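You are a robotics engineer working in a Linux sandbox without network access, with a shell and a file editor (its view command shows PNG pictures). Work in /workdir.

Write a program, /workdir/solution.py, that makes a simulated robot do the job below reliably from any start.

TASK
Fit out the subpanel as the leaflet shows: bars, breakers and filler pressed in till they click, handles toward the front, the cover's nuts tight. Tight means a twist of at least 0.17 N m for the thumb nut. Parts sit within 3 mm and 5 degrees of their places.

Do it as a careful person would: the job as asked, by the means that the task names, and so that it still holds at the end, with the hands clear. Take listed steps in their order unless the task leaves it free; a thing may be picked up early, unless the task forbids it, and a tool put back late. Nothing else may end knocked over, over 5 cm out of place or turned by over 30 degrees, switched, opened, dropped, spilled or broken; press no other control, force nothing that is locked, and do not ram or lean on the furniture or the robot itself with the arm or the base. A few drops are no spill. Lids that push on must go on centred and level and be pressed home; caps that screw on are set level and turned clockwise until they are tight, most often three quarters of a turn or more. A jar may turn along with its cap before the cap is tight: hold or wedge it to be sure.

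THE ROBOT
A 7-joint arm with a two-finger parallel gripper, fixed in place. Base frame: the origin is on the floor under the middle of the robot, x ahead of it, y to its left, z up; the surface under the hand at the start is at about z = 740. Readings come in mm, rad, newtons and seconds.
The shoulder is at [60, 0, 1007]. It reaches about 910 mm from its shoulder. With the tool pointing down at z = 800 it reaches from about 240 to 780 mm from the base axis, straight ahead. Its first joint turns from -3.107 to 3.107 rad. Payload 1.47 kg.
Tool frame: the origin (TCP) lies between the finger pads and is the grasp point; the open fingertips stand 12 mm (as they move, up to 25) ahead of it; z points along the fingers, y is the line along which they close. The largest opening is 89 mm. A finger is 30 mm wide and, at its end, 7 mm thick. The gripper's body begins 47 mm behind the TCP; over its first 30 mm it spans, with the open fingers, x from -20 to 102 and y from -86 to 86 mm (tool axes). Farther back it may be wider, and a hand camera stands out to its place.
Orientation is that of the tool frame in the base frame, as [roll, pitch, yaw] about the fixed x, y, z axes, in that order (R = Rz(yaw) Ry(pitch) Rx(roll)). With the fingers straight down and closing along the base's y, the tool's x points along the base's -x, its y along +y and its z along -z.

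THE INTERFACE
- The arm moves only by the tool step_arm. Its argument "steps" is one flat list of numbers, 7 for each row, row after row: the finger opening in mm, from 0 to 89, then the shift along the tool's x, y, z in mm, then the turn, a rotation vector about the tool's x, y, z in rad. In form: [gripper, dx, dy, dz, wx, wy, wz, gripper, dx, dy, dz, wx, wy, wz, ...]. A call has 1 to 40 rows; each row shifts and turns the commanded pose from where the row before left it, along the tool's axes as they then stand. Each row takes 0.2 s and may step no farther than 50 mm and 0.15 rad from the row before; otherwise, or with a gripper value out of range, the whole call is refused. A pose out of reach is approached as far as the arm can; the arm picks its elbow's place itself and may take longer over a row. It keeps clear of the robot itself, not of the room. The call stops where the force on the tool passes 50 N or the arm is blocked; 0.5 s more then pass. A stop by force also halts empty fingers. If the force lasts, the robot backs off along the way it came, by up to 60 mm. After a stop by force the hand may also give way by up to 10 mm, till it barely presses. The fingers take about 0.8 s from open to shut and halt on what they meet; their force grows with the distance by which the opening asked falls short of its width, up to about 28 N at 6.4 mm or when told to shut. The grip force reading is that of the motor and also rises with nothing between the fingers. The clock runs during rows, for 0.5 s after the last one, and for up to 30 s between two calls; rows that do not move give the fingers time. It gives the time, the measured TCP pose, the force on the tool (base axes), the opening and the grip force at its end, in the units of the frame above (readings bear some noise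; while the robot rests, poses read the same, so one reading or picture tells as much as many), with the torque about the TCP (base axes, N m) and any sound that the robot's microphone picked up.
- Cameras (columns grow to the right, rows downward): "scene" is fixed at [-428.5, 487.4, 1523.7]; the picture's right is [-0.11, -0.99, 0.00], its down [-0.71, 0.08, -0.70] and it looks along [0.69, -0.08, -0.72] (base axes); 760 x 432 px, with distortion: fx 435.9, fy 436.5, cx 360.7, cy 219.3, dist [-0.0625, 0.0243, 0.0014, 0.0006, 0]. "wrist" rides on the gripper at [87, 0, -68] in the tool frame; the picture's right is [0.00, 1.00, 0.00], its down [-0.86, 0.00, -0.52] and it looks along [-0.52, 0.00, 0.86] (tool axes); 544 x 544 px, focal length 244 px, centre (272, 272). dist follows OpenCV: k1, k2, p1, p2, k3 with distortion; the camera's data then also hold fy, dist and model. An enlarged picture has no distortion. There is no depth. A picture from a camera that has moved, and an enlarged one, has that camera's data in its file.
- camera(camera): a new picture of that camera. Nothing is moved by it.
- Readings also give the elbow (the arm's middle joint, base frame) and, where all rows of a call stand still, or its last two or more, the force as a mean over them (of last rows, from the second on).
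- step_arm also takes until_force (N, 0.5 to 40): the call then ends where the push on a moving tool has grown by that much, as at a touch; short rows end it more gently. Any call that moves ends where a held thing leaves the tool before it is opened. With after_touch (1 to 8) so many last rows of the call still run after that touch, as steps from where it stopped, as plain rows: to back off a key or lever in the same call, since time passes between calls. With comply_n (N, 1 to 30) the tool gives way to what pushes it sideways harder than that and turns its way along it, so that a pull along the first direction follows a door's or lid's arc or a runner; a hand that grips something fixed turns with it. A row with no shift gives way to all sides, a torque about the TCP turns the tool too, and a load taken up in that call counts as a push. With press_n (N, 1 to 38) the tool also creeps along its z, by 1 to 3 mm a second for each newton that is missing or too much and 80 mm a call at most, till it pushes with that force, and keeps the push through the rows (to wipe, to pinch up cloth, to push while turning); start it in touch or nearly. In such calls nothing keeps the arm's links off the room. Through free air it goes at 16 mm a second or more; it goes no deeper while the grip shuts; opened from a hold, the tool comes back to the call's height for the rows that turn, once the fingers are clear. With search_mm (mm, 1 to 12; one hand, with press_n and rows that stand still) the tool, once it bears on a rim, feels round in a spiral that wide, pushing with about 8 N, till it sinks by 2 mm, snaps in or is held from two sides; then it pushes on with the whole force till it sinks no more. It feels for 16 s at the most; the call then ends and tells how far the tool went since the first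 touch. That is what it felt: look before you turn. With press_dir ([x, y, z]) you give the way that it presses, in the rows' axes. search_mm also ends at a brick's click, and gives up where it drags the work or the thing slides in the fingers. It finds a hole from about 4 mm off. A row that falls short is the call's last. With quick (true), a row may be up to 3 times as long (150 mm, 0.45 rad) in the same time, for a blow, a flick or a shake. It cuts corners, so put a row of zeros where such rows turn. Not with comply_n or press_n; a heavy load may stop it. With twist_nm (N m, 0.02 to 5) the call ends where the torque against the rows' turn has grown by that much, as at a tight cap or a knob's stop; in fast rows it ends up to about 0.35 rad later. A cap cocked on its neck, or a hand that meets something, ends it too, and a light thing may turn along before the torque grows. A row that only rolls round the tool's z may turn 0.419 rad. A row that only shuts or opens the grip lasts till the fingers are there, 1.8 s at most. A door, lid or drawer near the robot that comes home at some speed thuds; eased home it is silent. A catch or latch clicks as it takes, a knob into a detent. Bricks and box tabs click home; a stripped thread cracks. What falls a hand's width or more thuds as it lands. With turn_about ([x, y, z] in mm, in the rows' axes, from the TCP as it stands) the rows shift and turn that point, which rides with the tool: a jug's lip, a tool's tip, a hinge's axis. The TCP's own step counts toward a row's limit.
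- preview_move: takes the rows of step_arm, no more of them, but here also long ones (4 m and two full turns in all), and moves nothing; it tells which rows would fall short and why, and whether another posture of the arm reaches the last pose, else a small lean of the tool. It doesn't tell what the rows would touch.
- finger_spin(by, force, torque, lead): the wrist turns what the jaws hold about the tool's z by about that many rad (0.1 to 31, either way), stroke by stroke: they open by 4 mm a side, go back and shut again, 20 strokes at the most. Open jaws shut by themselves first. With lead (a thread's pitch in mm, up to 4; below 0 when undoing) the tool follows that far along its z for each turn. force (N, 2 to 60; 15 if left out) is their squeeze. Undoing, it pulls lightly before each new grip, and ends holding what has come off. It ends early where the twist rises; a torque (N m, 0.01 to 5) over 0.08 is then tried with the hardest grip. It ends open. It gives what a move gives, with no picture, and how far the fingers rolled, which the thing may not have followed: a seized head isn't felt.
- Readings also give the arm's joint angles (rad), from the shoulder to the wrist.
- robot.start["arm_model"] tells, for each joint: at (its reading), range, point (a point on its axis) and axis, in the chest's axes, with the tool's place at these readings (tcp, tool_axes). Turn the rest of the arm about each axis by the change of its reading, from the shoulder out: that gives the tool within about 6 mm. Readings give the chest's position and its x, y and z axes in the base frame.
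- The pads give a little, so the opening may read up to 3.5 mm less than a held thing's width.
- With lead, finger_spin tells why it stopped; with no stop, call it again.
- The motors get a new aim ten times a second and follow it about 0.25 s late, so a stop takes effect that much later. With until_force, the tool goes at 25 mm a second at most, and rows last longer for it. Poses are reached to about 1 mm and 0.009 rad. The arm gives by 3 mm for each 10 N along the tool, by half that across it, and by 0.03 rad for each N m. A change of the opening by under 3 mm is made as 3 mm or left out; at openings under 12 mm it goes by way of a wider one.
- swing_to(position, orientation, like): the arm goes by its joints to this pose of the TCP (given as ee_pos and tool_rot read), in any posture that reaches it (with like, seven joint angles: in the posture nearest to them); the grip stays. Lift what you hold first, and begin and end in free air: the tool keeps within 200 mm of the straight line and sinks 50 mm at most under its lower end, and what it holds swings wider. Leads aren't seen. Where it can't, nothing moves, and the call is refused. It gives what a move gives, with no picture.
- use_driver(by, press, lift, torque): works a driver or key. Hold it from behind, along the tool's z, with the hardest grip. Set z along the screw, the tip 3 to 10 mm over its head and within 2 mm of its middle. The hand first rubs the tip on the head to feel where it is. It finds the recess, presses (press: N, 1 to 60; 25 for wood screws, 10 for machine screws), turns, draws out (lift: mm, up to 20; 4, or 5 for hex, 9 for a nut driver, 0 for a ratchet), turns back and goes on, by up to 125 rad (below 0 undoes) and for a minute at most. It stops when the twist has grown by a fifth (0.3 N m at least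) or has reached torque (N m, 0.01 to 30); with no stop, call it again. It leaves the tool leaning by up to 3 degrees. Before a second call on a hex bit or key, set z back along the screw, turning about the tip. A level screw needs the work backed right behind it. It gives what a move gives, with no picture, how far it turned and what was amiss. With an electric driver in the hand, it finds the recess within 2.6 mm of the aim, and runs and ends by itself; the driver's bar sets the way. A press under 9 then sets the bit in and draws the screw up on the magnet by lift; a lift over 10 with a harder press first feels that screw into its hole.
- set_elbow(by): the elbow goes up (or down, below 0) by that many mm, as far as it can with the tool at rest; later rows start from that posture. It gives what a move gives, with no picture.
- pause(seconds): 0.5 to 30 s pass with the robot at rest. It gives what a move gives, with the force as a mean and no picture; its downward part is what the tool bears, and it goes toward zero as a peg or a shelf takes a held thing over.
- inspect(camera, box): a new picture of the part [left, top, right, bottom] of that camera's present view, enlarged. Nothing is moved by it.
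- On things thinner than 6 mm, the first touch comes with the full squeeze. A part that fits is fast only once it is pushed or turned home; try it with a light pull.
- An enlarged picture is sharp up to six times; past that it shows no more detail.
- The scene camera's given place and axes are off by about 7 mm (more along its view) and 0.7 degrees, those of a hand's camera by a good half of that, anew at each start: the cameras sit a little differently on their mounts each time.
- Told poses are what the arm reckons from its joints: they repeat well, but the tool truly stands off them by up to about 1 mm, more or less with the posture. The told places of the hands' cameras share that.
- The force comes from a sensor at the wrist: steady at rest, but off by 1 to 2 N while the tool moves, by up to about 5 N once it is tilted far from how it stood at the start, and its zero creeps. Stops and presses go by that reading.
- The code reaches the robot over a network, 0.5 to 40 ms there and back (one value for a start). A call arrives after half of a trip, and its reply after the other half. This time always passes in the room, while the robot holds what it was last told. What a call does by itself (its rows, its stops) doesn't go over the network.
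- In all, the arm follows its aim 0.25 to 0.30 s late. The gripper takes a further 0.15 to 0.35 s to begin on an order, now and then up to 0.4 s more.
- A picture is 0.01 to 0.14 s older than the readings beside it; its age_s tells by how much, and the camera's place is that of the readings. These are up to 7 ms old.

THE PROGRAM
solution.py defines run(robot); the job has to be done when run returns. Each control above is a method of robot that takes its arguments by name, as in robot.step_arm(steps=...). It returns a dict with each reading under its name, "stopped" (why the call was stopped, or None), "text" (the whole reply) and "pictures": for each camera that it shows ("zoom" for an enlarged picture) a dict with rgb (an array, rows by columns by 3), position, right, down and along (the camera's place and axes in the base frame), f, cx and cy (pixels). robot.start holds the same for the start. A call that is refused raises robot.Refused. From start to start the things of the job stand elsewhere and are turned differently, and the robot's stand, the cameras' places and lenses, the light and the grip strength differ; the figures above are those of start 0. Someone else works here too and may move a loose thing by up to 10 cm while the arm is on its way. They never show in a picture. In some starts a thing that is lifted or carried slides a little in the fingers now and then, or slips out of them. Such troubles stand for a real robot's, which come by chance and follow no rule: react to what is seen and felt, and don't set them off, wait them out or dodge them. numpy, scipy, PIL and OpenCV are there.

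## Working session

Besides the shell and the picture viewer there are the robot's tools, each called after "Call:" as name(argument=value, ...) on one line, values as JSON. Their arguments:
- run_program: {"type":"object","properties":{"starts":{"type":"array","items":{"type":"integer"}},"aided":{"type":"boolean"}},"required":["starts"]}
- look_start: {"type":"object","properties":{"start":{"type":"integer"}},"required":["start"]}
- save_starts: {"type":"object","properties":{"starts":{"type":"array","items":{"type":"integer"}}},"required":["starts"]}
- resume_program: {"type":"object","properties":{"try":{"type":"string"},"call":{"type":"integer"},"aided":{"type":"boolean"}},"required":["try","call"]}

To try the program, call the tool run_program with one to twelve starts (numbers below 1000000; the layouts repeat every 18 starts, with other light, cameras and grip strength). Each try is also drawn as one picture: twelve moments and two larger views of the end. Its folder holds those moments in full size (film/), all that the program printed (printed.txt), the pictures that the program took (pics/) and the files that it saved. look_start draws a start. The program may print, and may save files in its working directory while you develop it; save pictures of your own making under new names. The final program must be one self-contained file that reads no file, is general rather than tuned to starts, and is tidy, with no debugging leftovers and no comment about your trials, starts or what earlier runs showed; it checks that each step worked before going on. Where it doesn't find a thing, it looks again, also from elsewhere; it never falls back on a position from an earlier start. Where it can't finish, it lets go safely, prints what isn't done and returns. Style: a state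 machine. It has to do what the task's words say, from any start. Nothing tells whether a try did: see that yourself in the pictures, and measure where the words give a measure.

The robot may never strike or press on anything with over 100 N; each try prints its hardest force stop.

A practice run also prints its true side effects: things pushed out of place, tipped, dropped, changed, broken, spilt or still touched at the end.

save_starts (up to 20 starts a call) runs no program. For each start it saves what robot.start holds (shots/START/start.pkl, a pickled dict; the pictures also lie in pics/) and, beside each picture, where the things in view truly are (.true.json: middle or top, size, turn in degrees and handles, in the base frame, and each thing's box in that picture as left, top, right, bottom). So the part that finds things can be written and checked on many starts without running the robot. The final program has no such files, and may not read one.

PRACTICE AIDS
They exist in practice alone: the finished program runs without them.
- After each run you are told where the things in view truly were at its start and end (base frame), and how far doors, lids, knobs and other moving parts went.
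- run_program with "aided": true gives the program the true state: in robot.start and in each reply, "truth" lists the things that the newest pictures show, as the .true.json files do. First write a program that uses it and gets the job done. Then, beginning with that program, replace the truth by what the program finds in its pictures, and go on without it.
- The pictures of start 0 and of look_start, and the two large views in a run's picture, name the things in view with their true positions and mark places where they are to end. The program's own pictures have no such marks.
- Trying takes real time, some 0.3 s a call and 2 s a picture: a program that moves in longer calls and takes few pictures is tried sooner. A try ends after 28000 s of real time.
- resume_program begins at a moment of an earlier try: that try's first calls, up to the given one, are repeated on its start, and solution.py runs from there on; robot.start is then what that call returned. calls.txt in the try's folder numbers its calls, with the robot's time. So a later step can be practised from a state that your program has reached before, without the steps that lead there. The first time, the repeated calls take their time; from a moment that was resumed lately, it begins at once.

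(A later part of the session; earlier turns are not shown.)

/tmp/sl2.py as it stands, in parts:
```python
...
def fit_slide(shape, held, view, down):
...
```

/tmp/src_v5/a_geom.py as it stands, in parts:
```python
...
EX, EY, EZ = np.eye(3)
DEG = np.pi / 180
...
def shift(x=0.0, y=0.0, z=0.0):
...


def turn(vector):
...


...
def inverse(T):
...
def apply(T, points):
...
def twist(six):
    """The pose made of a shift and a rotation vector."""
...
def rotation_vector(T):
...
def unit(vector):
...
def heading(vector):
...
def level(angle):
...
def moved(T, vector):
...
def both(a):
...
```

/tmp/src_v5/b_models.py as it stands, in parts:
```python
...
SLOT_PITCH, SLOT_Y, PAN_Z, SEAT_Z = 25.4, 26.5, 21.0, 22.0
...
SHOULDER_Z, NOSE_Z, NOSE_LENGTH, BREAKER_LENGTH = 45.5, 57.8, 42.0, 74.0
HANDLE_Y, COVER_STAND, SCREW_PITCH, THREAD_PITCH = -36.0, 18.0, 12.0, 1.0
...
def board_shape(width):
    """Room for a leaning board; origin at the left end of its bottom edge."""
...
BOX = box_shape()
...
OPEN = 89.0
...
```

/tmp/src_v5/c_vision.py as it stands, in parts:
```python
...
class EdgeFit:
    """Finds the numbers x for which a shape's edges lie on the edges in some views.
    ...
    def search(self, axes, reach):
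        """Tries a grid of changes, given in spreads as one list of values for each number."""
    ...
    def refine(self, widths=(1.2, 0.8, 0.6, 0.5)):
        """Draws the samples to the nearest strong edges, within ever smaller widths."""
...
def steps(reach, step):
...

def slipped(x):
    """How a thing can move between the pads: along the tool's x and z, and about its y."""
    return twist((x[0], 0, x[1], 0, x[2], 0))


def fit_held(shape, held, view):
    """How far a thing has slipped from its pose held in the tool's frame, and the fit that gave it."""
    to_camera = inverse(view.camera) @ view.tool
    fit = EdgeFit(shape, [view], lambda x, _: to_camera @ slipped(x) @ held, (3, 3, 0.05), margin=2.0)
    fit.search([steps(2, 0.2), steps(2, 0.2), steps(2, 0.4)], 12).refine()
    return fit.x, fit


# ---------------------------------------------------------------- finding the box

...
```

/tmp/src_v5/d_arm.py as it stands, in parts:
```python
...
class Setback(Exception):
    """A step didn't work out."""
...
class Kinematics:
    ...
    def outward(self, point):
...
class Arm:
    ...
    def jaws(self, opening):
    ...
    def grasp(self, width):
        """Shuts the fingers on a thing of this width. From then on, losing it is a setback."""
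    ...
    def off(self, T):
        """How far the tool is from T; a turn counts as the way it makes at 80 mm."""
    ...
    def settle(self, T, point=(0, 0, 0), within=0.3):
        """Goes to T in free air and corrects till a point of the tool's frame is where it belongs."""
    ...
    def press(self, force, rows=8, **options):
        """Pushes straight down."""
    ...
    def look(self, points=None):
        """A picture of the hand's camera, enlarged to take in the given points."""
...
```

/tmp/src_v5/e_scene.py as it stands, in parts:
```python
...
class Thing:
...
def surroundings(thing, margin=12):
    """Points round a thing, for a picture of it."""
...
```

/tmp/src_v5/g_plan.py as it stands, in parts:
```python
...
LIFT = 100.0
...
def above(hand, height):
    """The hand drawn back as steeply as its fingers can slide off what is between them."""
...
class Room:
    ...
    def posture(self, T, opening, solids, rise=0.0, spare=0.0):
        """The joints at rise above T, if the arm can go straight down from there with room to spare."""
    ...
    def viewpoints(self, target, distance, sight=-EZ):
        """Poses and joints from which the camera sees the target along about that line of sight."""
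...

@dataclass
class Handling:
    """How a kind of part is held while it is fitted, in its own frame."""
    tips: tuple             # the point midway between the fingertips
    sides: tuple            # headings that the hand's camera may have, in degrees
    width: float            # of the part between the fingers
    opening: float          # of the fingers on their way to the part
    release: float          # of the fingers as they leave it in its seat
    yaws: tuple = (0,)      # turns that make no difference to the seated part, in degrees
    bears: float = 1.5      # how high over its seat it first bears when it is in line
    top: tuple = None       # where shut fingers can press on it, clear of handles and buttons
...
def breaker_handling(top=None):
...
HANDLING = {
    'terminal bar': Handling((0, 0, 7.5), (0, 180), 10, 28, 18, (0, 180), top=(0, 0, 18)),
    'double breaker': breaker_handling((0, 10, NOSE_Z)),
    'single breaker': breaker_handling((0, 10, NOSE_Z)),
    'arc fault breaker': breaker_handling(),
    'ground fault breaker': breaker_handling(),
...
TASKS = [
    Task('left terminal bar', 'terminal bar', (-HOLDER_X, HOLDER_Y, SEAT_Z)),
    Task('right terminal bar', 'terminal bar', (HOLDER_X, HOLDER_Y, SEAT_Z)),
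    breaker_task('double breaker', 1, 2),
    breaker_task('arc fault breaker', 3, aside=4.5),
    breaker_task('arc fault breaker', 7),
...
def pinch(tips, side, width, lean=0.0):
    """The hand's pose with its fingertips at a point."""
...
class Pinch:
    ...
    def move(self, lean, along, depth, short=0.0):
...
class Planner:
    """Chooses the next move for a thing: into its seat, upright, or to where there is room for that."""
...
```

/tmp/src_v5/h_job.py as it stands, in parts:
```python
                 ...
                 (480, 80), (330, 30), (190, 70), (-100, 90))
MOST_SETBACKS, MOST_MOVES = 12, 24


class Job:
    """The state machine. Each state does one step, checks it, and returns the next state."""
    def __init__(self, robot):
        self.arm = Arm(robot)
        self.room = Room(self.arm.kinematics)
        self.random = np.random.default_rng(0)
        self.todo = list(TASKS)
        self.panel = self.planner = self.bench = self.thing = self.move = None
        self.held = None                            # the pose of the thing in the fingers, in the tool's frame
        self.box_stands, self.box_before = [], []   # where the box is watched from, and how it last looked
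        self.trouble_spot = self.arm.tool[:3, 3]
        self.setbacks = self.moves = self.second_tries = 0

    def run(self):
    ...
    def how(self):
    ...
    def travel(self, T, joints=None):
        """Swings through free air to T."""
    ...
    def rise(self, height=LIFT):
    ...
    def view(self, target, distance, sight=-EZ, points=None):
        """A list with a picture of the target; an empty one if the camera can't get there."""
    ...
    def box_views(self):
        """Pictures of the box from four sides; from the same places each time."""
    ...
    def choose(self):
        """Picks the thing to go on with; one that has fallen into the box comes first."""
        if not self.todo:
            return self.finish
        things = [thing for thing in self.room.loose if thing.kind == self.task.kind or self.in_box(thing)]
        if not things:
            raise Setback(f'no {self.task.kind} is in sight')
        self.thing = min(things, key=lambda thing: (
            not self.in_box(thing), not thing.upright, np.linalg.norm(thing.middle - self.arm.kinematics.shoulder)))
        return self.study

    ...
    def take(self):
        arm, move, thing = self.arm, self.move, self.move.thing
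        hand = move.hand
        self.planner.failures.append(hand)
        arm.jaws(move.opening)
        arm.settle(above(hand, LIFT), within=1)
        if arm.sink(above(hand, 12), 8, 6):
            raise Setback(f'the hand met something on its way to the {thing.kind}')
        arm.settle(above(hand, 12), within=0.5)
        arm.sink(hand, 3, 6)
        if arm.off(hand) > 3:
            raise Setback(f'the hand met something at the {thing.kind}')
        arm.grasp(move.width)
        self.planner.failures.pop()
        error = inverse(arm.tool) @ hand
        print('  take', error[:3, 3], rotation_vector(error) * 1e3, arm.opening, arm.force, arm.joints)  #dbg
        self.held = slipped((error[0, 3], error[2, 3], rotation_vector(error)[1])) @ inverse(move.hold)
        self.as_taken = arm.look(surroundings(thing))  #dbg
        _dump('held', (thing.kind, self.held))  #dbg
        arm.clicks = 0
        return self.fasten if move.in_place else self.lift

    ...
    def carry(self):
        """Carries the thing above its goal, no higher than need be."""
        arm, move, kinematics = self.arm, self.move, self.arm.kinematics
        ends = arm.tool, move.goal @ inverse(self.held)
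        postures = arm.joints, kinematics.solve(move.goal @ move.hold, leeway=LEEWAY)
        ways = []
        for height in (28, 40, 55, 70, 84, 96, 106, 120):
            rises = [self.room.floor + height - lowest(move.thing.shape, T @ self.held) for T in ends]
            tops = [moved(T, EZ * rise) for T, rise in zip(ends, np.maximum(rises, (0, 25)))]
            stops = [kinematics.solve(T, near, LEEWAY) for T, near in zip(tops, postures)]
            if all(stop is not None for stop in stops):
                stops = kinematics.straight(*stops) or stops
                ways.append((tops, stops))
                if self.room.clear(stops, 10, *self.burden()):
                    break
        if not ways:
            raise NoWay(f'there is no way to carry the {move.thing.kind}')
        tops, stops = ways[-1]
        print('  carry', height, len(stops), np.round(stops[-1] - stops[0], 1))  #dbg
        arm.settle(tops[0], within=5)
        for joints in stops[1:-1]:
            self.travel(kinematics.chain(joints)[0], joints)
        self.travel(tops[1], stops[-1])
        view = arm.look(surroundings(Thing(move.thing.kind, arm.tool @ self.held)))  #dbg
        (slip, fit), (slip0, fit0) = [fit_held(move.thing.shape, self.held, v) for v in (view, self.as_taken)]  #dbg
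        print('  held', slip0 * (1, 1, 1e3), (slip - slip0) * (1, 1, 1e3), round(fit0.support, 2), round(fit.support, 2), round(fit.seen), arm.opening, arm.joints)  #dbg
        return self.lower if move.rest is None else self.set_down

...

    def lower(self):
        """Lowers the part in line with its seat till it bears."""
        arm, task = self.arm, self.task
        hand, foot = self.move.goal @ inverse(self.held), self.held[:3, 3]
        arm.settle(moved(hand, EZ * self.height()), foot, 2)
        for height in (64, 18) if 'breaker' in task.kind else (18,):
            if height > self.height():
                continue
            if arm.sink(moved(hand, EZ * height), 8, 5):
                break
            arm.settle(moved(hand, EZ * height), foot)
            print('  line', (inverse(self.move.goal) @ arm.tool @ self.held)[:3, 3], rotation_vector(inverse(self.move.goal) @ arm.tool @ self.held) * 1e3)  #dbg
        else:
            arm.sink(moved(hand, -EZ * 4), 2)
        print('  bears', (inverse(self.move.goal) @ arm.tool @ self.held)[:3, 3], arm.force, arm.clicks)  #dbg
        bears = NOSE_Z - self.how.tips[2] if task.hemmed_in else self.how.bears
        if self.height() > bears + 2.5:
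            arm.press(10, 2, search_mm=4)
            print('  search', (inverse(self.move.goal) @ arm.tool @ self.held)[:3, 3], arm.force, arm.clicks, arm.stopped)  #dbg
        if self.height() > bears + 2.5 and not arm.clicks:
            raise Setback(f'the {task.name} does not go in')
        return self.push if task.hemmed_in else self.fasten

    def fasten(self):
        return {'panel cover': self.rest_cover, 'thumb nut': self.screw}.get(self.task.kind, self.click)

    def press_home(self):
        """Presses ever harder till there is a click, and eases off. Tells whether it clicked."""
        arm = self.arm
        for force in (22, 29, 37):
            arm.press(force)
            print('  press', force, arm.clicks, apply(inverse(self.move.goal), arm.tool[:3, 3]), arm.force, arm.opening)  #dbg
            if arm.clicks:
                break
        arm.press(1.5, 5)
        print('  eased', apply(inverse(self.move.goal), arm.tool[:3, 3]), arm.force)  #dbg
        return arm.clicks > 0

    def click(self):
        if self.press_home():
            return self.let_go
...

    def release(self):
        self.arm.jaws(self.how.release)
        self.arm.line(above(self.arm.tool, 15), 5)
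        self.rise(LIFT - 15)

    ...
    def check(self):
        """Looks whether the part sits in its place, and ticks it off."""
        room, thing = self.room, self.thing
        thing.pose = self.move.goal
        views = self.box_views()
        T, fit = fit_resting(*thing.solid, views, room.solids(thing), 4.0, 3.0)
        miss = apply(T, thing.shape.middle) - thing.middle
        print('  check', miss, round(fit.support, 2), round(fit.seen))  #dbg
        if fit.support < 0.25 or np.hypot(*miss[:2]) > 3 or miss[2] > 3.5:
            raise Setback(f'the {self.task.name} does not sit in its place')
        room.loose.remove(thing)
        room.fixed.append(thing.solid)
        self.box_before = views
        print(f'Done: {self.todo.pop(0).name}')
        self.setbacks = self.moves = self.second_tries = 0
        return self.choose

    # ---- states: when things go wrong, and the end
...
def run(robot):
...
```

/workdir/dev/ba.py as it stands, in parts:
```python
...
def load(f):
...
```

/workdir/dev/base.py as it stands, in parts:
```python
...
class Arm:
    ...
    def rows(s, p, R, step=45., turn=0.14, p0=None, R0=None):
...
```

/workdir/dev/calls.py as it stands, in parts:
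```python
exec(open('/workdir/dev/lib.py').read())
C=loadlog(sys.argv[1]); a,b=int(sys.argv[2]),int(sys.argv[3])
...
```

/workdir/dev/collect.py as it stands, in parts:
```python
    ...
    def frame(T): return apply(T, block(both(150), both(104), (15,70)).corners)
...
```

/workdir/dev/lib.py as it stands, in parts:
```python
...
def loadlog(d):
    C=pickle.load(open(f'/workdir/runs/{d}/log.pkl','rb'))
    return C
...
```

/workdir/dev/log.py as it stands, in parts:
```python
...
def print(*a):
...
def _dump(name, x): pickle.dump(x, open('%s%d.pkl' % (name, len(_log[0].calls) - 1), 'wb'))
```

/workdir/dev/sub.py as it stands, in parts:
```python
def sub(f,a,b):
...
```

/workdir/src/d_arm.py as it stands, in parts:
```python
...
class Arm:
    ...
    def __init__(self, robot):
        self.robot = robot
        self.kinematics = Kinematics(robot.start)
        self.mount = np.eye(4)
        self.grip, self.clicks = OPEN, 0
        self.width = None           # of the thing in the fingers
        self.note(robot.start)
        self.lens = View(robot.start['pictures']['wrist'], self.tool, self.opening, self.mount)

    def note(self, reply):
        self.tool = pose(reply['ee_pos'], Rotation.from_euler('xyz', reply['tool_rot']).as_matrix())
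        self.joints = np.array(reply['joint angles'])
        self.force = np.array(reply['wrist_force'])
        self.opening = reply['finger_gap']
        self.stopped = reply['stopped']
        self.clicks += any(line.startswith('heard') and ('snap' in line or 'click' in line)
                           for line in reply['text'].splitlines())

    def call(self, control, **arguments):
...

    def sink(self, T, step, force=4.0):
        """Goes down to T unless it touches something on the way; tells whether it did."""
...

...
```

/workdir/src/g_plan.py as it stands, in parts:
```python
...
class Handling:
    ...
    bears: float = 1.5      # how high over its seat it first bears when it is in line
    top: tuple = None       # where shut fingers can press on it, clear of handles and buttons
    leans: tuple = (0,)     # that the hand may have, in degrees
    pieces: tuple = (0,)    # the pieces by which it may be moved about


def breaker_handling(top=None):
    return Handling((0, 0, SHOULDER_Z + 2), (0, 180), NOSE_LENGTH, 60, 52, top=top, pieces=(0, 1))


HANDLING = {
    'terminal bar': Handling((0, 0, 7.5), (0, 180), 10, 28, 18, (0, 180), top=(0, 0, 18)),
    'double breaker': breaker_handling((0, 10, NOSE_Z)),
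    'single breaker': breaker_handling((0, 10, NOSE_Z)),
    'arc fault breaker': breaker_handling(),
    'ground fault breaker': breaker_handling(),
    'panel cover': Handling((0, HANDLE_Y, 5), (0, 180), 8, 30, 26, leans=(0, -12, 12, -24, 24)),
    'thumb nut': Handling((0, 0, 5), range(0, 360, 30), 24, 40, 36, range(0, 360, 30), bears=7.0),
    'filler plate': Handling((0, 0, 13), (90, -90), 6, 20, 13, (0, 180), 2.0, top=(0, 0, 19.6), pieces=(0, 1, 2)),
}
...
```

```bash
cd /workdir; python - <<'E'
import sys; sys.path.insert(0,'/workdir/dev')
from sub import *
s=open('src/c_vision.py').read()
a=s.index('def slipped(x):'); b=s.index('# ---------------------------------------------------------------- finding the box')
s=s[:a]+'''def fit_slide(shape, held, view):
    """How far a thing has slid down from its pose held in the tool's frame."""
    to_camera, down = inverse(view.camera) @ view.tool, -view.tool[2, :3]
    fit = EdgeFit(shape, [view], lambda x, _: to_camera @ moved(held, down * x[0] + EX * x[1]), (5, 0.7), margin=2.0)
    fit.search([np.arange(-0.6, 2, 0.1), steps(2, 1)], 12).refine()
    return fit.x[0] if fit.support > 0.4 else 0.0


'''+s[b:]
open('src/c_vision.py','w').write(s)

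sub('d','''        self.grip, self.clicks = OPEN, 0
''','''        self.grip = OPEN
        self.clicks = self.pops = 0     # how often a part was heard to click home, and to come loose
''')
sub('d','''        self.force = np.array(reply['wrist_force'])
''','''        self.force, self.moment = np.array(reply['wrist_force']), np.array(reply['moment'])
''')
sub('d','''        self.clicks += any(line.startswith('heard') and ('snap' in line or 'click' in line)
                           for line in reply['text'].splitlines())
''','''        heard = ' '.join(line for line in reply['text'].splitlines() if line.startswith('heard'))
        self.clicks += heard.count('snap') + heard.count('click')
        self.pops += heard.count('pop')
''')
sub('d','''    def sink(self, T, step, force=4.0):''','''    def ease(self, T, point, idle):
        """Like settle, but where the force differs sideways from its idle reading, the tool gives way instead.
        Tells whether it did."""
        touched = False
        for _ in range(4):
            push = (self.force - idle) * (1, 1, 0)
            touched |= np.linalg.norm(push) > 1.3
            error = 0.35 * push if touched else (apply(T, point) - apply(self.tool, point)) * (1, 1, 0)
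            if np.linalg.norm(error) < 0.3:
                break
            self.line(moved(self.tool, error))
        return touched

    def roll(self, angle, step=0.4, lead=0.0, **options):
        """Turns about the tool's z, and goes along it by lead for each turn."""
        n = int(abs(angle) / step) + 1
        self.rows([np.r_[EZ * lead / (2 * np.pi), EZ] * angle / n] * n, **options)

    def sink(self, T, step, force=4.0):''')

sub('g','''    top: tuple = None       # where shut fingers can press on it, clear of handles and buttons
''','''    top: tuple = None       # where the fingertips can press it home, clear of handles and buttons; and their opening
''')
sub('g','''def breaker_handling(top=None):
    return Handling((0, 0, SHOULDER_Z + 2), (0, 180), NOSE_LENGTH, 60, 52, top=top, pieces=(0, 1))
''','''def breaker_handling(y, opening):
    return Handling((0, 0, SHOULDER_Z + 2), (0, 180), NOSE_LENGTH, 60, 52, top=(0, y, NOSE_Z, opening), pieces=(0, 1))
''')
sub('g','top=(0, 0, 18))','top=(0, 0, 18, 0))')
sub('g','''    'double breaker': breaker_handling((0, 10, NOSE_Z)),
    'single breaker': breaker_handling((0, 10, NOSE_Z)),
    'arc fault breaker': breaker_handling(),
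    'ground fault breaker': breaker_handling(),
''','''    'double breaker': breaker_handling(10, 0),
    'single breaker': breaker_handling(10, 0),
    'arc fault breaker': breaker_handling(-11, 15),
    'ground fault breaker': breaker_handling(-11, 15),
''')
sub('g','2.0, top=(0, 0, 19.6), pieces','2.0, (0, 0, 19.6, 0), pieces')

s=open('src/h_job.py').read()
a=s.index('    def lower(self):'); b=s.index('    def release(self):')
s=s[:a]+'''    def lower(self):
        """Lowers the part in line with its seat till it bears. It gives way to a neighbour that it touches."""
        arm, task, goal, shape = self.arm, self.task, self.move.goal, self.thing.shape
        slide = fit_slide(shape, self.held, arm.look(surroundings(Thing(task.kind, arm.tool @ self.held))))
        print('  slide', round(slide, 1))  #dbg
        if slide > 2.2:
            self.held = moved(self.held, -arm.tool[2, :3] * (slide - 0.7))
        hand, foot = goal @ inverse(self.held), self.held[:3, 3]
        arm.settle(moved(hand, EZ * self.height()), foot, 2)
        idle = arm.force
        for height in (64, 40, 18) if 'breaker' in task.kind else (18,):
            if height > self.height():
                continue
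            if arm.sink(moved(hand, EZ * height), 8, 5):
                break
            f0 = arm.force - idle  #dbg
            if arm.ease(hand, foot, idle):
                hand = moved(hand, (apply(arm.tool, foot) - goal[:3, 3]) * (1, 1, 0))
            print('  line', (inverse(self.move.goal) @ arm.tool @ self.held)[:3, 3], self.panel[:3, :3].T @ f0, self.panel[:3, :3].T @ (arm.force - idle))  #dbg
        else:
            arm.sink(moved(hand, -EZ * 4), 2)
        print('  bears', (inverse(self.move.goal) @ arm.tool @ self.held)[:3, 3], arm.force, arm.clicks)  #dbg
        bears = NOSE_Z - self.how.tips[2] if task.hemmed_in else self.how.bears
        if self.height() > bears + 2.5:
            arm.press(10, 2, search_mm=4)
            print('  search', (inverse(self.move.goal) @ arm.tool @ self.held)[:3, 3], arm.force, arm.clicks, arm.pops, arm.stopped[18:70])  #dbg
        if self.height() > bears + 2.5:
            raise Setback(f'the {task.name} does not go in')
        return self.push if task.hemmed_in else self.fasten

    def fasten(self):
        return {'panel cover': self.rest_cover, 'thumb nut': self.screw}.get(self.task.kind, self.click)

    def loose_clips(self):
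        """How many of the fitted parts that click home have been heard to come loose again."""
        return len(self.clipped) + self.arm.pops - self.arm.clicks

    def press_home(self):
        """Presses ever harder till there is a click, and eases off. Tells whether it clicked."""
        arm, clicks = self.arm, self.arm.clicks
        for force in (22, 29, 37):
            arm.press(force)
            print('  press', force, arm.clicks, arm.pops, apply(inverse(self.panel), arm.tool[:3, 3]), arm.force, arm.opening)  #dbg
            if arm.clicks > clicks or self.loose_clips() < 0:
                break
        arm.press(1.5, 5)
        return arm.clicks > clicks or self.loose_clips() < 0

    def press_top(self, thing):
        """Presses a part home with the fingertips, if they can get at it. Tells whether it clicked."""
        arm = self.arm
        *top, opening = HANDLING[thing.kind].top
        side = self.panel[:3, 1 if thing.kind == 'filler plate' or not (opening or 'bar' in thing.kind) else 0]
        hands = [pinch(apply(thing.pose, top), s * side, opening) for s in (1, -1)]
        hands = [T for T in hands if self.room.posture(above(T, 8), opening, self.room.fixed, LIFT) is not None]
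        if not hands:
            return False
        hand = hands[0]
        arm.jaws(opening)
        self.travel(above(hand, LIFT))
        if not arm.sink(above(hand, 16), 8, 5):
            arm.settle(above(hand, 16), within=0.5)
            arm.sink(above(hand, -4), 2)
        print('  push bears', arm.tool[2, 3] - hand[2, 3])  #dbg
        clicked = arm.tool[2, 3] - hand[2, 3] < 7 and self.press_home()
        self.rise()
        return clicked

    def click(self):
        return self.let_go if self.press_home() else self.push

    def push(self):
        """Lets go of a part that sits in its place, and presses on its top."""
        if self.arm.width:
            self.release()
        if not self.press_top(Thing(self.task.kind, self.move.goal)):
            raise Setback(f'the {self.task.name} did not click')
        return self.check

    def rest_cover(self):
        self.arm.press(3)
        print('  cover', self.height(), self.arm.force)  #dbg
        if self.height() > 3:
            raise Setback('the cover does not lie on the box')
        return self.let_go

    def screw(self):
        """Runs the nut down its stud, stroke by stroke, till it is tight. The fingers stay above the breakers."""
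        arm, width = self.arm, self.how.width
        tips = apply(self.panel, (*self.task.seat[:2], SEAT_Z + NOSE_Z + 1.3))
        arm.roll(-STROKE / 2 - arm.joints[6])
        for _ in range(MOST_STROKES):
            idle = arm.moment[2]
            arm.roll(STROKE, 0.15, THREAD_PITCH, twist_nm=0.1)
            print('  stroke', apply(inverse(self.move.goal), arm.tool[:3, 3]), arm.force, arm.moment[2] - idle, arm.opening, arm.joints[6], arm.stopped and arm.stopped[:60])  #dbg
            if arm.stopped and arm.moment[2] - idle < TIGHT_NM:
                arm.roll(0.6, 0.02, twist_nm=TIGHT_NM + 0.03 - max(arm.moment[2] - idle, 0))
                print('  tighten', arm.moment[2] - idle, arm.joints[6], arm.stopped and arm.stopped[:60])  #dbg
            if arm.moment[2] - idle > TIGHT_NM - 0.04:
                return self.let_go
            arm.jaws(width + 7)
            arm.roll(-STROKE / 2 - arm.joints[6])
            arm.settle(pinch(tips, level(heading(arm.tool[:3, 0])), width), within=0.7)
            arm.grasp(width)
        self.release()
        raise Setback(f'the {self.task.name} did not come tight')

'''+s[b:]
open('src/h_job.py','w').write(s)
sub('h','MOST_SETBACKS, MOST_MOVES = 12, 24\n','''MOST_SETBACKS, MOST_MOVES, MOST_STROKES = 12, 24, 14
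STROKE = 4.4        # by which the wrist turns a nut in one grip
TIGHT_NM = 0.28
''')
sub('h','''        self.trouble_spot = self.arm.tool[:3, 3]
        self.setbacks =''','''        self.clipped = []                           # the fitted parts that have clicked home
        self.trouble_spot = self.arm.tool[:3, 3]
        self.setbacks =''')
sub('h','''        self.held = slipped((error[0, 3], error[2, 3], rotation_vector(error)[1])) @ inverse(move.hold)
        self.as_taken = arm.look(surroundings(thing))  #dbg
        _dump('held', (thing.kind, self.held))  #dbg
        arm.clicks = 0
''','''        self.held = twist(np.r_[error[:3, 3] * (1, 0, 1), rotation_vector(error) * EY]) @ inverse(move.hold)
''')
s=open('src/h_job.py').read()
s=''.join(l for l in s.splitlines(True) if not (l.rstrip().endswith('#dbg') and ('fit_held' in l or "'  held'" in l or 'view = arm.look' in l)))
open('src/h_job.py','w').write(s)
sub('h','''        self.box_before = views
        print(f'Done: {self.todo.pop(0).name}')
        self.setbacks = self.moves = self.second_tries = 0
        return self.choose
''','''        self.clipped += [thing] * bool(self.how.top)
        self.box_before = views
        print(f'Done: {self.todo.pop(0).name}')
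        self.setbacks = self.moves = self.second_tries = 0
        return self.choose

    def reseat(self):
        """A fitted part was heard to come loose: presses on them, those nearest the latest work first."""
        latest = self.thing.middle
        for thing in sorted(self.clipped, key=lambda thing: (thing is self.thing, np.linalg.norm(thing.middle - latest))):
            if self.loose_clips() > 0:
                print('  reseat', thing.kind, self.loose_clips())  #dbg
                self.press_top(thing)
        if self.loose_clips() > 0:
            print('A part was heard to come loose, but none clicked when pressed again.')
            self.arm.pops -= self.loose_clips()
        return self.choose
''')
sub('h','''        if not self.todo:
            return self.finish
''','''        if self.loose_clips() > 0:
            return self.reseat
        if not self.todo:
            return self.finish
''')
sub('g',"'thumb nut': Handling((0, 0, 5), range(0, 360, 30), 24, 40, 36,","'thumb nut': Handling((0, 0, 5), range(0, 360, 30), 24, 40, 31,")
E
grep -n "slipped(\|clicks" src/*.py | cut -c1-140; cat dev/base.py | head -30; cat dev/inject.py
```

```text
src/a_geom.py:6:till it clicks (or, for a nut, runs it down till it is tight).
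src/d_arm.py:109:        self.clicks = self.pops = 0     # how often a part was heard to click home, and to come loose
src/d_arm.py:121:        self.clicks += heard.count('snap') + heard.count('click')
src/h_job.py:371:        print('  bears', (inverse(self.move.goal) @ arm.tool @ self.held)[:3, 3], arm.force, arm.clicks)  #dbg
src/h_job.py:375:            print('  search', (inverse(self.move.goal) @ arm.tool @ self.held)[:3, 3], arm.force, arm.clicks, arm.pops, arm
src/h_job.py:385:        return len(self.clipped) + self.arm.pops - self.arm.clicks
src/h_job.py:389:        arm, clicks = self.arm, self.arm.clicks
src/h_job.py:392:            print('  press', force, arm.clicks, arm.pops, apply(inverse(self.panel), arm.tool[:3, 3]), arm.force, arm.openi
src/h_job.py:393:            if arm.clicks > clicks or self.loose_clips() < 0:
src/h_job.py:396:        return arm.clicks > clicks or self.loose_clips() < 0
import numpy as np, cv2, pickle
from scipy.spatial.transform import Rotation as Rot

def rpy(r): return Rot.from_euler('xyz', r).as_matrix()
def Rz(a): return Rot.from_rotvec([0,0,a]).as_matrix()
DOWN = np.diag([-1.,1.,-1.])
def down(yaw=0., pitch=0.):
    return Rz(yaw) @ DOWN @ Rot.from_rotvec([0,pitch,0]).as_matrix()

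class Arm:
    def __init__(s, robot):
        s.r = robot; s.take(robot.start); s.grip = 88.
        s.n=0
    def take(s, rep):
        s.rep = rep
        if 'ee_pos' in rep:
            s.p = np.array(rep['ee_pos'], float); s.R = rpy(rep['tool_rot'])
        return rep
    def rows(s, p, R, step=45., turn=0.14, p0=None, R0=None):
        p0 = s.p if p0 is None else p0; R0 = s.R if R0 is None else R0
        rv = Rot.from_matrix(R0.T @ R).as_rotvec(); d = np.asarray(p,float)-p0
        n = max(1,int(np.ceil(max(np.linalg.norm(d)/step, np.linalg.norm(rv)/turn))))
        out=[]
        for i in range(n):
            Ri = R0 @ Rot.from_rotvec(rv*i/n).as_matrix()
            out.append([s.grip,*(Ri.T@d/n),*(rv/n)])
        return out
    def run(s, rows, **kw):
        for i in range(0,len(rows),40):
            rep = s.take(s.r.step_arm(steps=[float(v) for r in rows[i:i+40] for v in r], **kw))


# ---- dev: lets go of things in mid-carry
_P = {'terminal bar': .3, 'double breaker': .4, 'arc fault breaker': .4, 'single breaker': .55, 'ground fault breaker': .55, 'panel cover': .6, 'thumb nut': .6, 'filler plate': .7}
_travel, _count = Job.travel, Counter()
def _drop_travel(self, T, joints=None):
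    arm = self.arm
    if not hasattr(self, 'dice'): self.dice = np.random.default_rng(int(abs(self.panel[0, 3]) * 1000) if self.planner else 0) if self.planner else None
    if self.planner and self.dice is None: self.dice = np.random.default_rng(int(abs(self.panel[0, 3]) * 1000))
    if arm.width and self.move.rest is None and _count[self.task.name] < 2 and self.dice.random() < _P[self.task.kind]:
        _count[self.task.name] += 1
        joints = arm.kinematics.solve(T) if joints is None else joints
        way = [arm.joints, *self.room.route(arm.joints, joints, *self.burden()), joints]
        f = min(1, self.dice.uniform(*((0.1, 1.1) if self.task.kind == 'panel cover' else (0.55, 1.15))))
        for via in way[1:-1]: arm.swing(arm.kinematics.chain(via)[0], via)
        q = way[-2] + f * (way[-1] - way[-2]); here = arm.kinematics.chain(q)[0]
        arm.swing(here, q)
        d = inverse(here)[:3, :3] @ np.r_[self.dice.normal(size=2) * 3, 0]
        print('INJECT', self.task.name, round(f, 2), apply(inverse(self.panel), (arm.tool @ self.held)[:3, 3]).round())
        w, arm.width = arm.width, None
        arm.grip = min(OPEN, w + 8); arm.rows([np.r_[d, 0, 0, 0]] * 4); arm.stay(2); arm.jaws(0)
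        raise Setback('injected')
    _travel(self, T, joints)
Job.travel = _drop_travel
```

```bash
cd /workdir; python - <<'E'
import sys; sys.path.insert(0,'/workdir/dev')
from sub import *
sub('g','''@dataclass
class Handling:''','''@dataclass
class Press:
    """Where the fingertips can press a part home, clear of its handle and button."""
    tips: tuple
    side: float = 90        # heading of the hand's camera, in degrees
    opening: float = 0


@dataclass
class Handling:''')
sub('g','''    top: tuple = None       # where the fingertips can press it home, clear of handles and buttons; and their opening
''','''    press: Press = None     # for a part that clicks home
''')
sub('g','''def breaker_handling(y, opening):
    return Handling((0, 0, SHOULDER_Z + 2), (0, 180), NOSE_LENGTH, 60, 52, top=(0, y, NOSE_Z, opening), pieces=(0, 1))
''','''def breaker_handling(button):
    """Shut fingers press behind the handle; where a button sits there, open ones press astride the handle."""
    press = Press((0, -11, NOSE_Z), 0, 15) if button else Press((0, 10, NOSE_Z))
    return Handling((0, 0, SHOULDER_Z + 2), (0, 180), NOSE_LENGTH, 60, 52, press=press, pieces=(0, 1))
''')
sub('g','top=(0, 0, 18, 0))','press=Press((0, 0, 18), 0))')
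s=open('src/g_plan.py').read().replace('breaker_handling(10, 0)','breaker_handling(button=False)').replace('breaker_handling(-11, 15)','breaker_handling(button=True)').replace('(0, 0, 19.6, 0), pieces','Press((0, 0, 19.6)), pieces'); open('src/g_plan.py','w').write(s)
sub('h','''        arm = self.arm
        *top, opening = HANDLING[thing.kind].top
        side = self.panel[:3, 1 if thing.kind == 'filler plate' or not (opening or 'bar' in thing.kind) else 0]
        hands = [pinch(apply(thing.pose, top), s * side, opening) for s in (1, -1)]
        hands = [T for T in hands if self.room.posture(above(T, 8), opening, self.room.fixed, LIFT) is not None]
        if not hands:
            return False
        hand = hands[0]
        arm.jaws(opening)
''','''        arm, press = self.arm, HANDLING[thing.kind].press
        hands = [thing.pose @ pinch(press.tips, s * level(press.side * DEG), press.opening) for s in both(1)]
        hands = [T for T in hands if self.room.posture(above(T, 15), press.opening, self.room.fixed, LIFT) is not None]
        if not hands:
            return False
        hand = max(hands, key=lambda T: T[:3, 0] @ arm.kinematics.outward(thing.middle))
        arm.jaws(press.opening)
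''')
s=open('src/h_job.py').read().replace('self.how.top','self.how.press'); open('src/h_job.py','w').write(s)
E
cat > dev/mkres.py <<'E'
"""mkres.py RUN NDONE [extra python]: writes /tmp/res.py, a harness that goes on after NDONE tasks; prints the call to resume at"""
import sys,glob,pickle,re
import numpy as np
d,n=sys.argv[1],int(sys.argv[2])
P,M=pickle.load(open(sorted(glob.glob(f'/workdir/runs/{d}/ref*.pkl'))[-1],'rb'))
calls=[int(l[1:l.index(']')]) for l in open(f'/workdir/runs/{d}/dbg.txt') if 'Done:' in l]
start=pickle.load(open(f'/workdir/runs/{d}/log.pkl','rb'))[0][2]
open('/tmp/res.py','w').write(f'''

_Job = Job
def _resume(robot):
    robot.start.update({ {k:np.array(start[k]).tolist() if k!='arm_model' else {a:np.array(b).tolist() for a,b in start[k].items()} for k in ('arm_model','chest position','chest axes')}!r})
    r0 = robot.pause(seconds=0.5); robot.start.update({{k: v for k, v in r0.items() if not k.startswith('chest')}}); robot.start['pictures'] = robot.camera(camera='wrist')['pictures']
    j = Job(robot); arm, room = j.arm, j.room
    j.panel, arm.mount = np.array({P.tolist()}), np.array({M.tolist()})
    room.fixed, room.floor = [(BOX, j.panel)], j.panel[2, 3]
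    room.boards = [(board_shape(1100), j.panel @ shift(-550, 135))]
    for task in TASKS[:{n}]:
        j.thing = Thing(task.kind, j.panel @ shift(*task.seat)); room.fixed.append(j.thing.solid); j.todo.pop(0)
        j.clipped += [j.thing] * bool(HANDLING[task.kind].press)
    arm.clicks = len(j.clipped)
    j.box_stands = [s for i in range(4) for s in itertools.islice(room.viewpoints(apply(j.panel, EZ * 40), 300, unit(0.45 * j.panel[:3, :3] @ level(i * np.pi / 2) - EZ)), 1)]
    j.box_before = j.box_views(); j.planner = Planner(room, j.panel, j.random)
    _dump('ref', (j.panel, arm.mount))
    j.find_box = j.survey
    {sys.argv[3] if len(sys.argv)>3 else ''}
    j.run()
_run = _resume
''')
print('resume at',calls[n-1])
E
python dev/mkres.py 024_start27 9 "arm.pops = 1"; ./build.sh dev/log.py /tmp/res.py; sed -n 1,3p runs/024_start27/calls.txt;  grep -n "Done: cover" runs/024_start27/dbg.txt
```

```text
resume at 785
2414 solution.py
1 0.8 s step_arm
2 4.4 s swing_to
3 5.4 s pause
170:[785] Done: cover
```

```bash
cd /workdir; ls; wc -l src/*.py; tail -30 solution.py; ls runs | tail -12
```

```text
__pycache__
build.sh
dev
pics
runs
shots
solution.py
src
start0
   251 src/a_geom.py
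   138 src/b_models.py
   306 src/c_vision.py
   238 src/d_arm.py
   268 src/e_scene.py
   145 src/f_seek.py
   467 src/g_plan.py
   533 src/h_job.py
  2346 total
def _logged_plan(self, thing, task):
    r = self.room; t = time.process_time()
    name = lambda s: [k for k, v in SHAPES.items() if v is s][0]
    state = dict(panel=self.panel, clearings=self.clearings, floor=r.floor, fixed=[(name(s), T) for s, T in r.fixed[1:]], boards=[(s.high[0] - 10, T) for s, T in r.boards],
                 stand=[T for s, T in r.stand], loose=[(x.kind, x.pose.copy()) for x in r.loose], thing=r.loose.index(thing), task=TASKS.index(task))
    pickle.dump(state, open('plan%d.pkl' % (len(_log[0].calls) - 1), 'wb'))
    return _plan(self, thing, task)
Planner.plan = _logged_plan
def _dump(name, x): pickle.dump(x, open('%s%d.pkl' % (name, len(_log[0].calls) - 1), 'wb'))


_Job = Job
def _resume(robot):
    robot.start.update({'arm_model': {'at': [-0.56601, 0.01763, -0.04608, 1.86139, 0.00192, 1.26117, 2.52741], 'range': [[-3.05433, 3.05433], [-2.02458, 2.05949], [-3.05433, 3.05433], [-0.05236, 3.15905], [-3.05433, 3.05433], [-1.65806, 3.10669], [-3.05433, 3.05433]], 'point': [[60.0, 0.0, 0.0], [60.0, 0.0, 0.0], [64.4, -2.8, 293.0], [107.3, -32.9, 292.0], [393.7, -233.9, 262.0], [393.7, -233.9, 262.0], [456.0, -277.6, 165.1]], 'axis': [[0.0, 0.0, 1.0], [0.5362, 0.8441, 0.0], [0.0149, -0.0094, 0.9998], [0.5745, 0.8185, -0.0008], [0.7798, -0.5476, -0.3033], [0.575, 0.8182, 0.0011], [0.0018, 0.0, -1.0]], 'slides': [False, False, False, False, False, False, False], 'tcp': [456.3, -277.6, 15.3], 'tool_axes': [[-1.0, -0.0016, -0.0018], [-0.0016, 1.0, 0.0], [0.0018, 0.0, -1.0]]}, 'chest position': [-0.0, -0.2, 1007.0], 'chest axes': [[1.0, 0.0004, 0.0], [-0.0004, 1.0, 0.0], [0.0, 0.0, 1.0]]})
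    r0 = robot.pause(seconds=0.5); robot.start.update({k: v for k, v in r0.items() if not k.startswith('chest')}); robot.start['pictures'] = robot.camera(camera='wrist')['pictures']
    j = Job(robot); arm, room = j.arm, j.room
    j.panel, arm.mount = np.array([[0.0004531563543737361, 0.999999897324654, 0.0, 629.9977892891106], [-0.999999897324654, 0.0004531563543737363, 0.0, 150.57778661607995], [0.0, 0.0, 1.0, 740.3580030445327], [0.0, 0.0, 0.0, 1.0]]), np.array([[0.999997770663195, 0.0019387293036877457, -0.0008366584291989107, 0.7216626333574868], [-0.0019424610667742458, 0.9999880656150371, -0.004482797396758094, -5.031857234047623], [0.0008279575135195154, 0.00448441257951778, 0.9999896022110292, 2.511907144755893], [0.0, 0.0, 0.0, 1.0]])
    room.fixed, room.floor = [(BOX, j.panel)], j.panel[2, 3]
    room.boards = [(board_shape(1100), j.panel @ shift(-550, 135))]
    for task in TASKS[:9]:
        j.thing = Thing(task.kind, j.panel @ shift(*task.seat)); room.fixed.append(j.thing.solid); j.todo.pop(0)
        j.clipped += [j.thing] * bool(HANDLING[task.kind].press)
    arm.clicks = len(j.clipped)
    j.box_stands = [s for i in range(4) for s in itertools.islice(room.viewpoints(apply(j.panel, EZ * 40), 300, unit(0.45 * j.panel[:3, :3] @ level(i * np.pi / 2) - EZ)), 1)]
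    j.box_before = j.box_views(); j.planner = Planner(room, j.panel, j.random)
    _dump('ref', (j.panel, arm.mount))
    j.find_box = j.survey
    arm.pops = 1
    j.run()
_run = _resume
024_start18
024_start19
024_start20
024_start21
024_start22
024_start23
024_start24
024_start25
024_start26
024_start27
024_start28
024_start29
```

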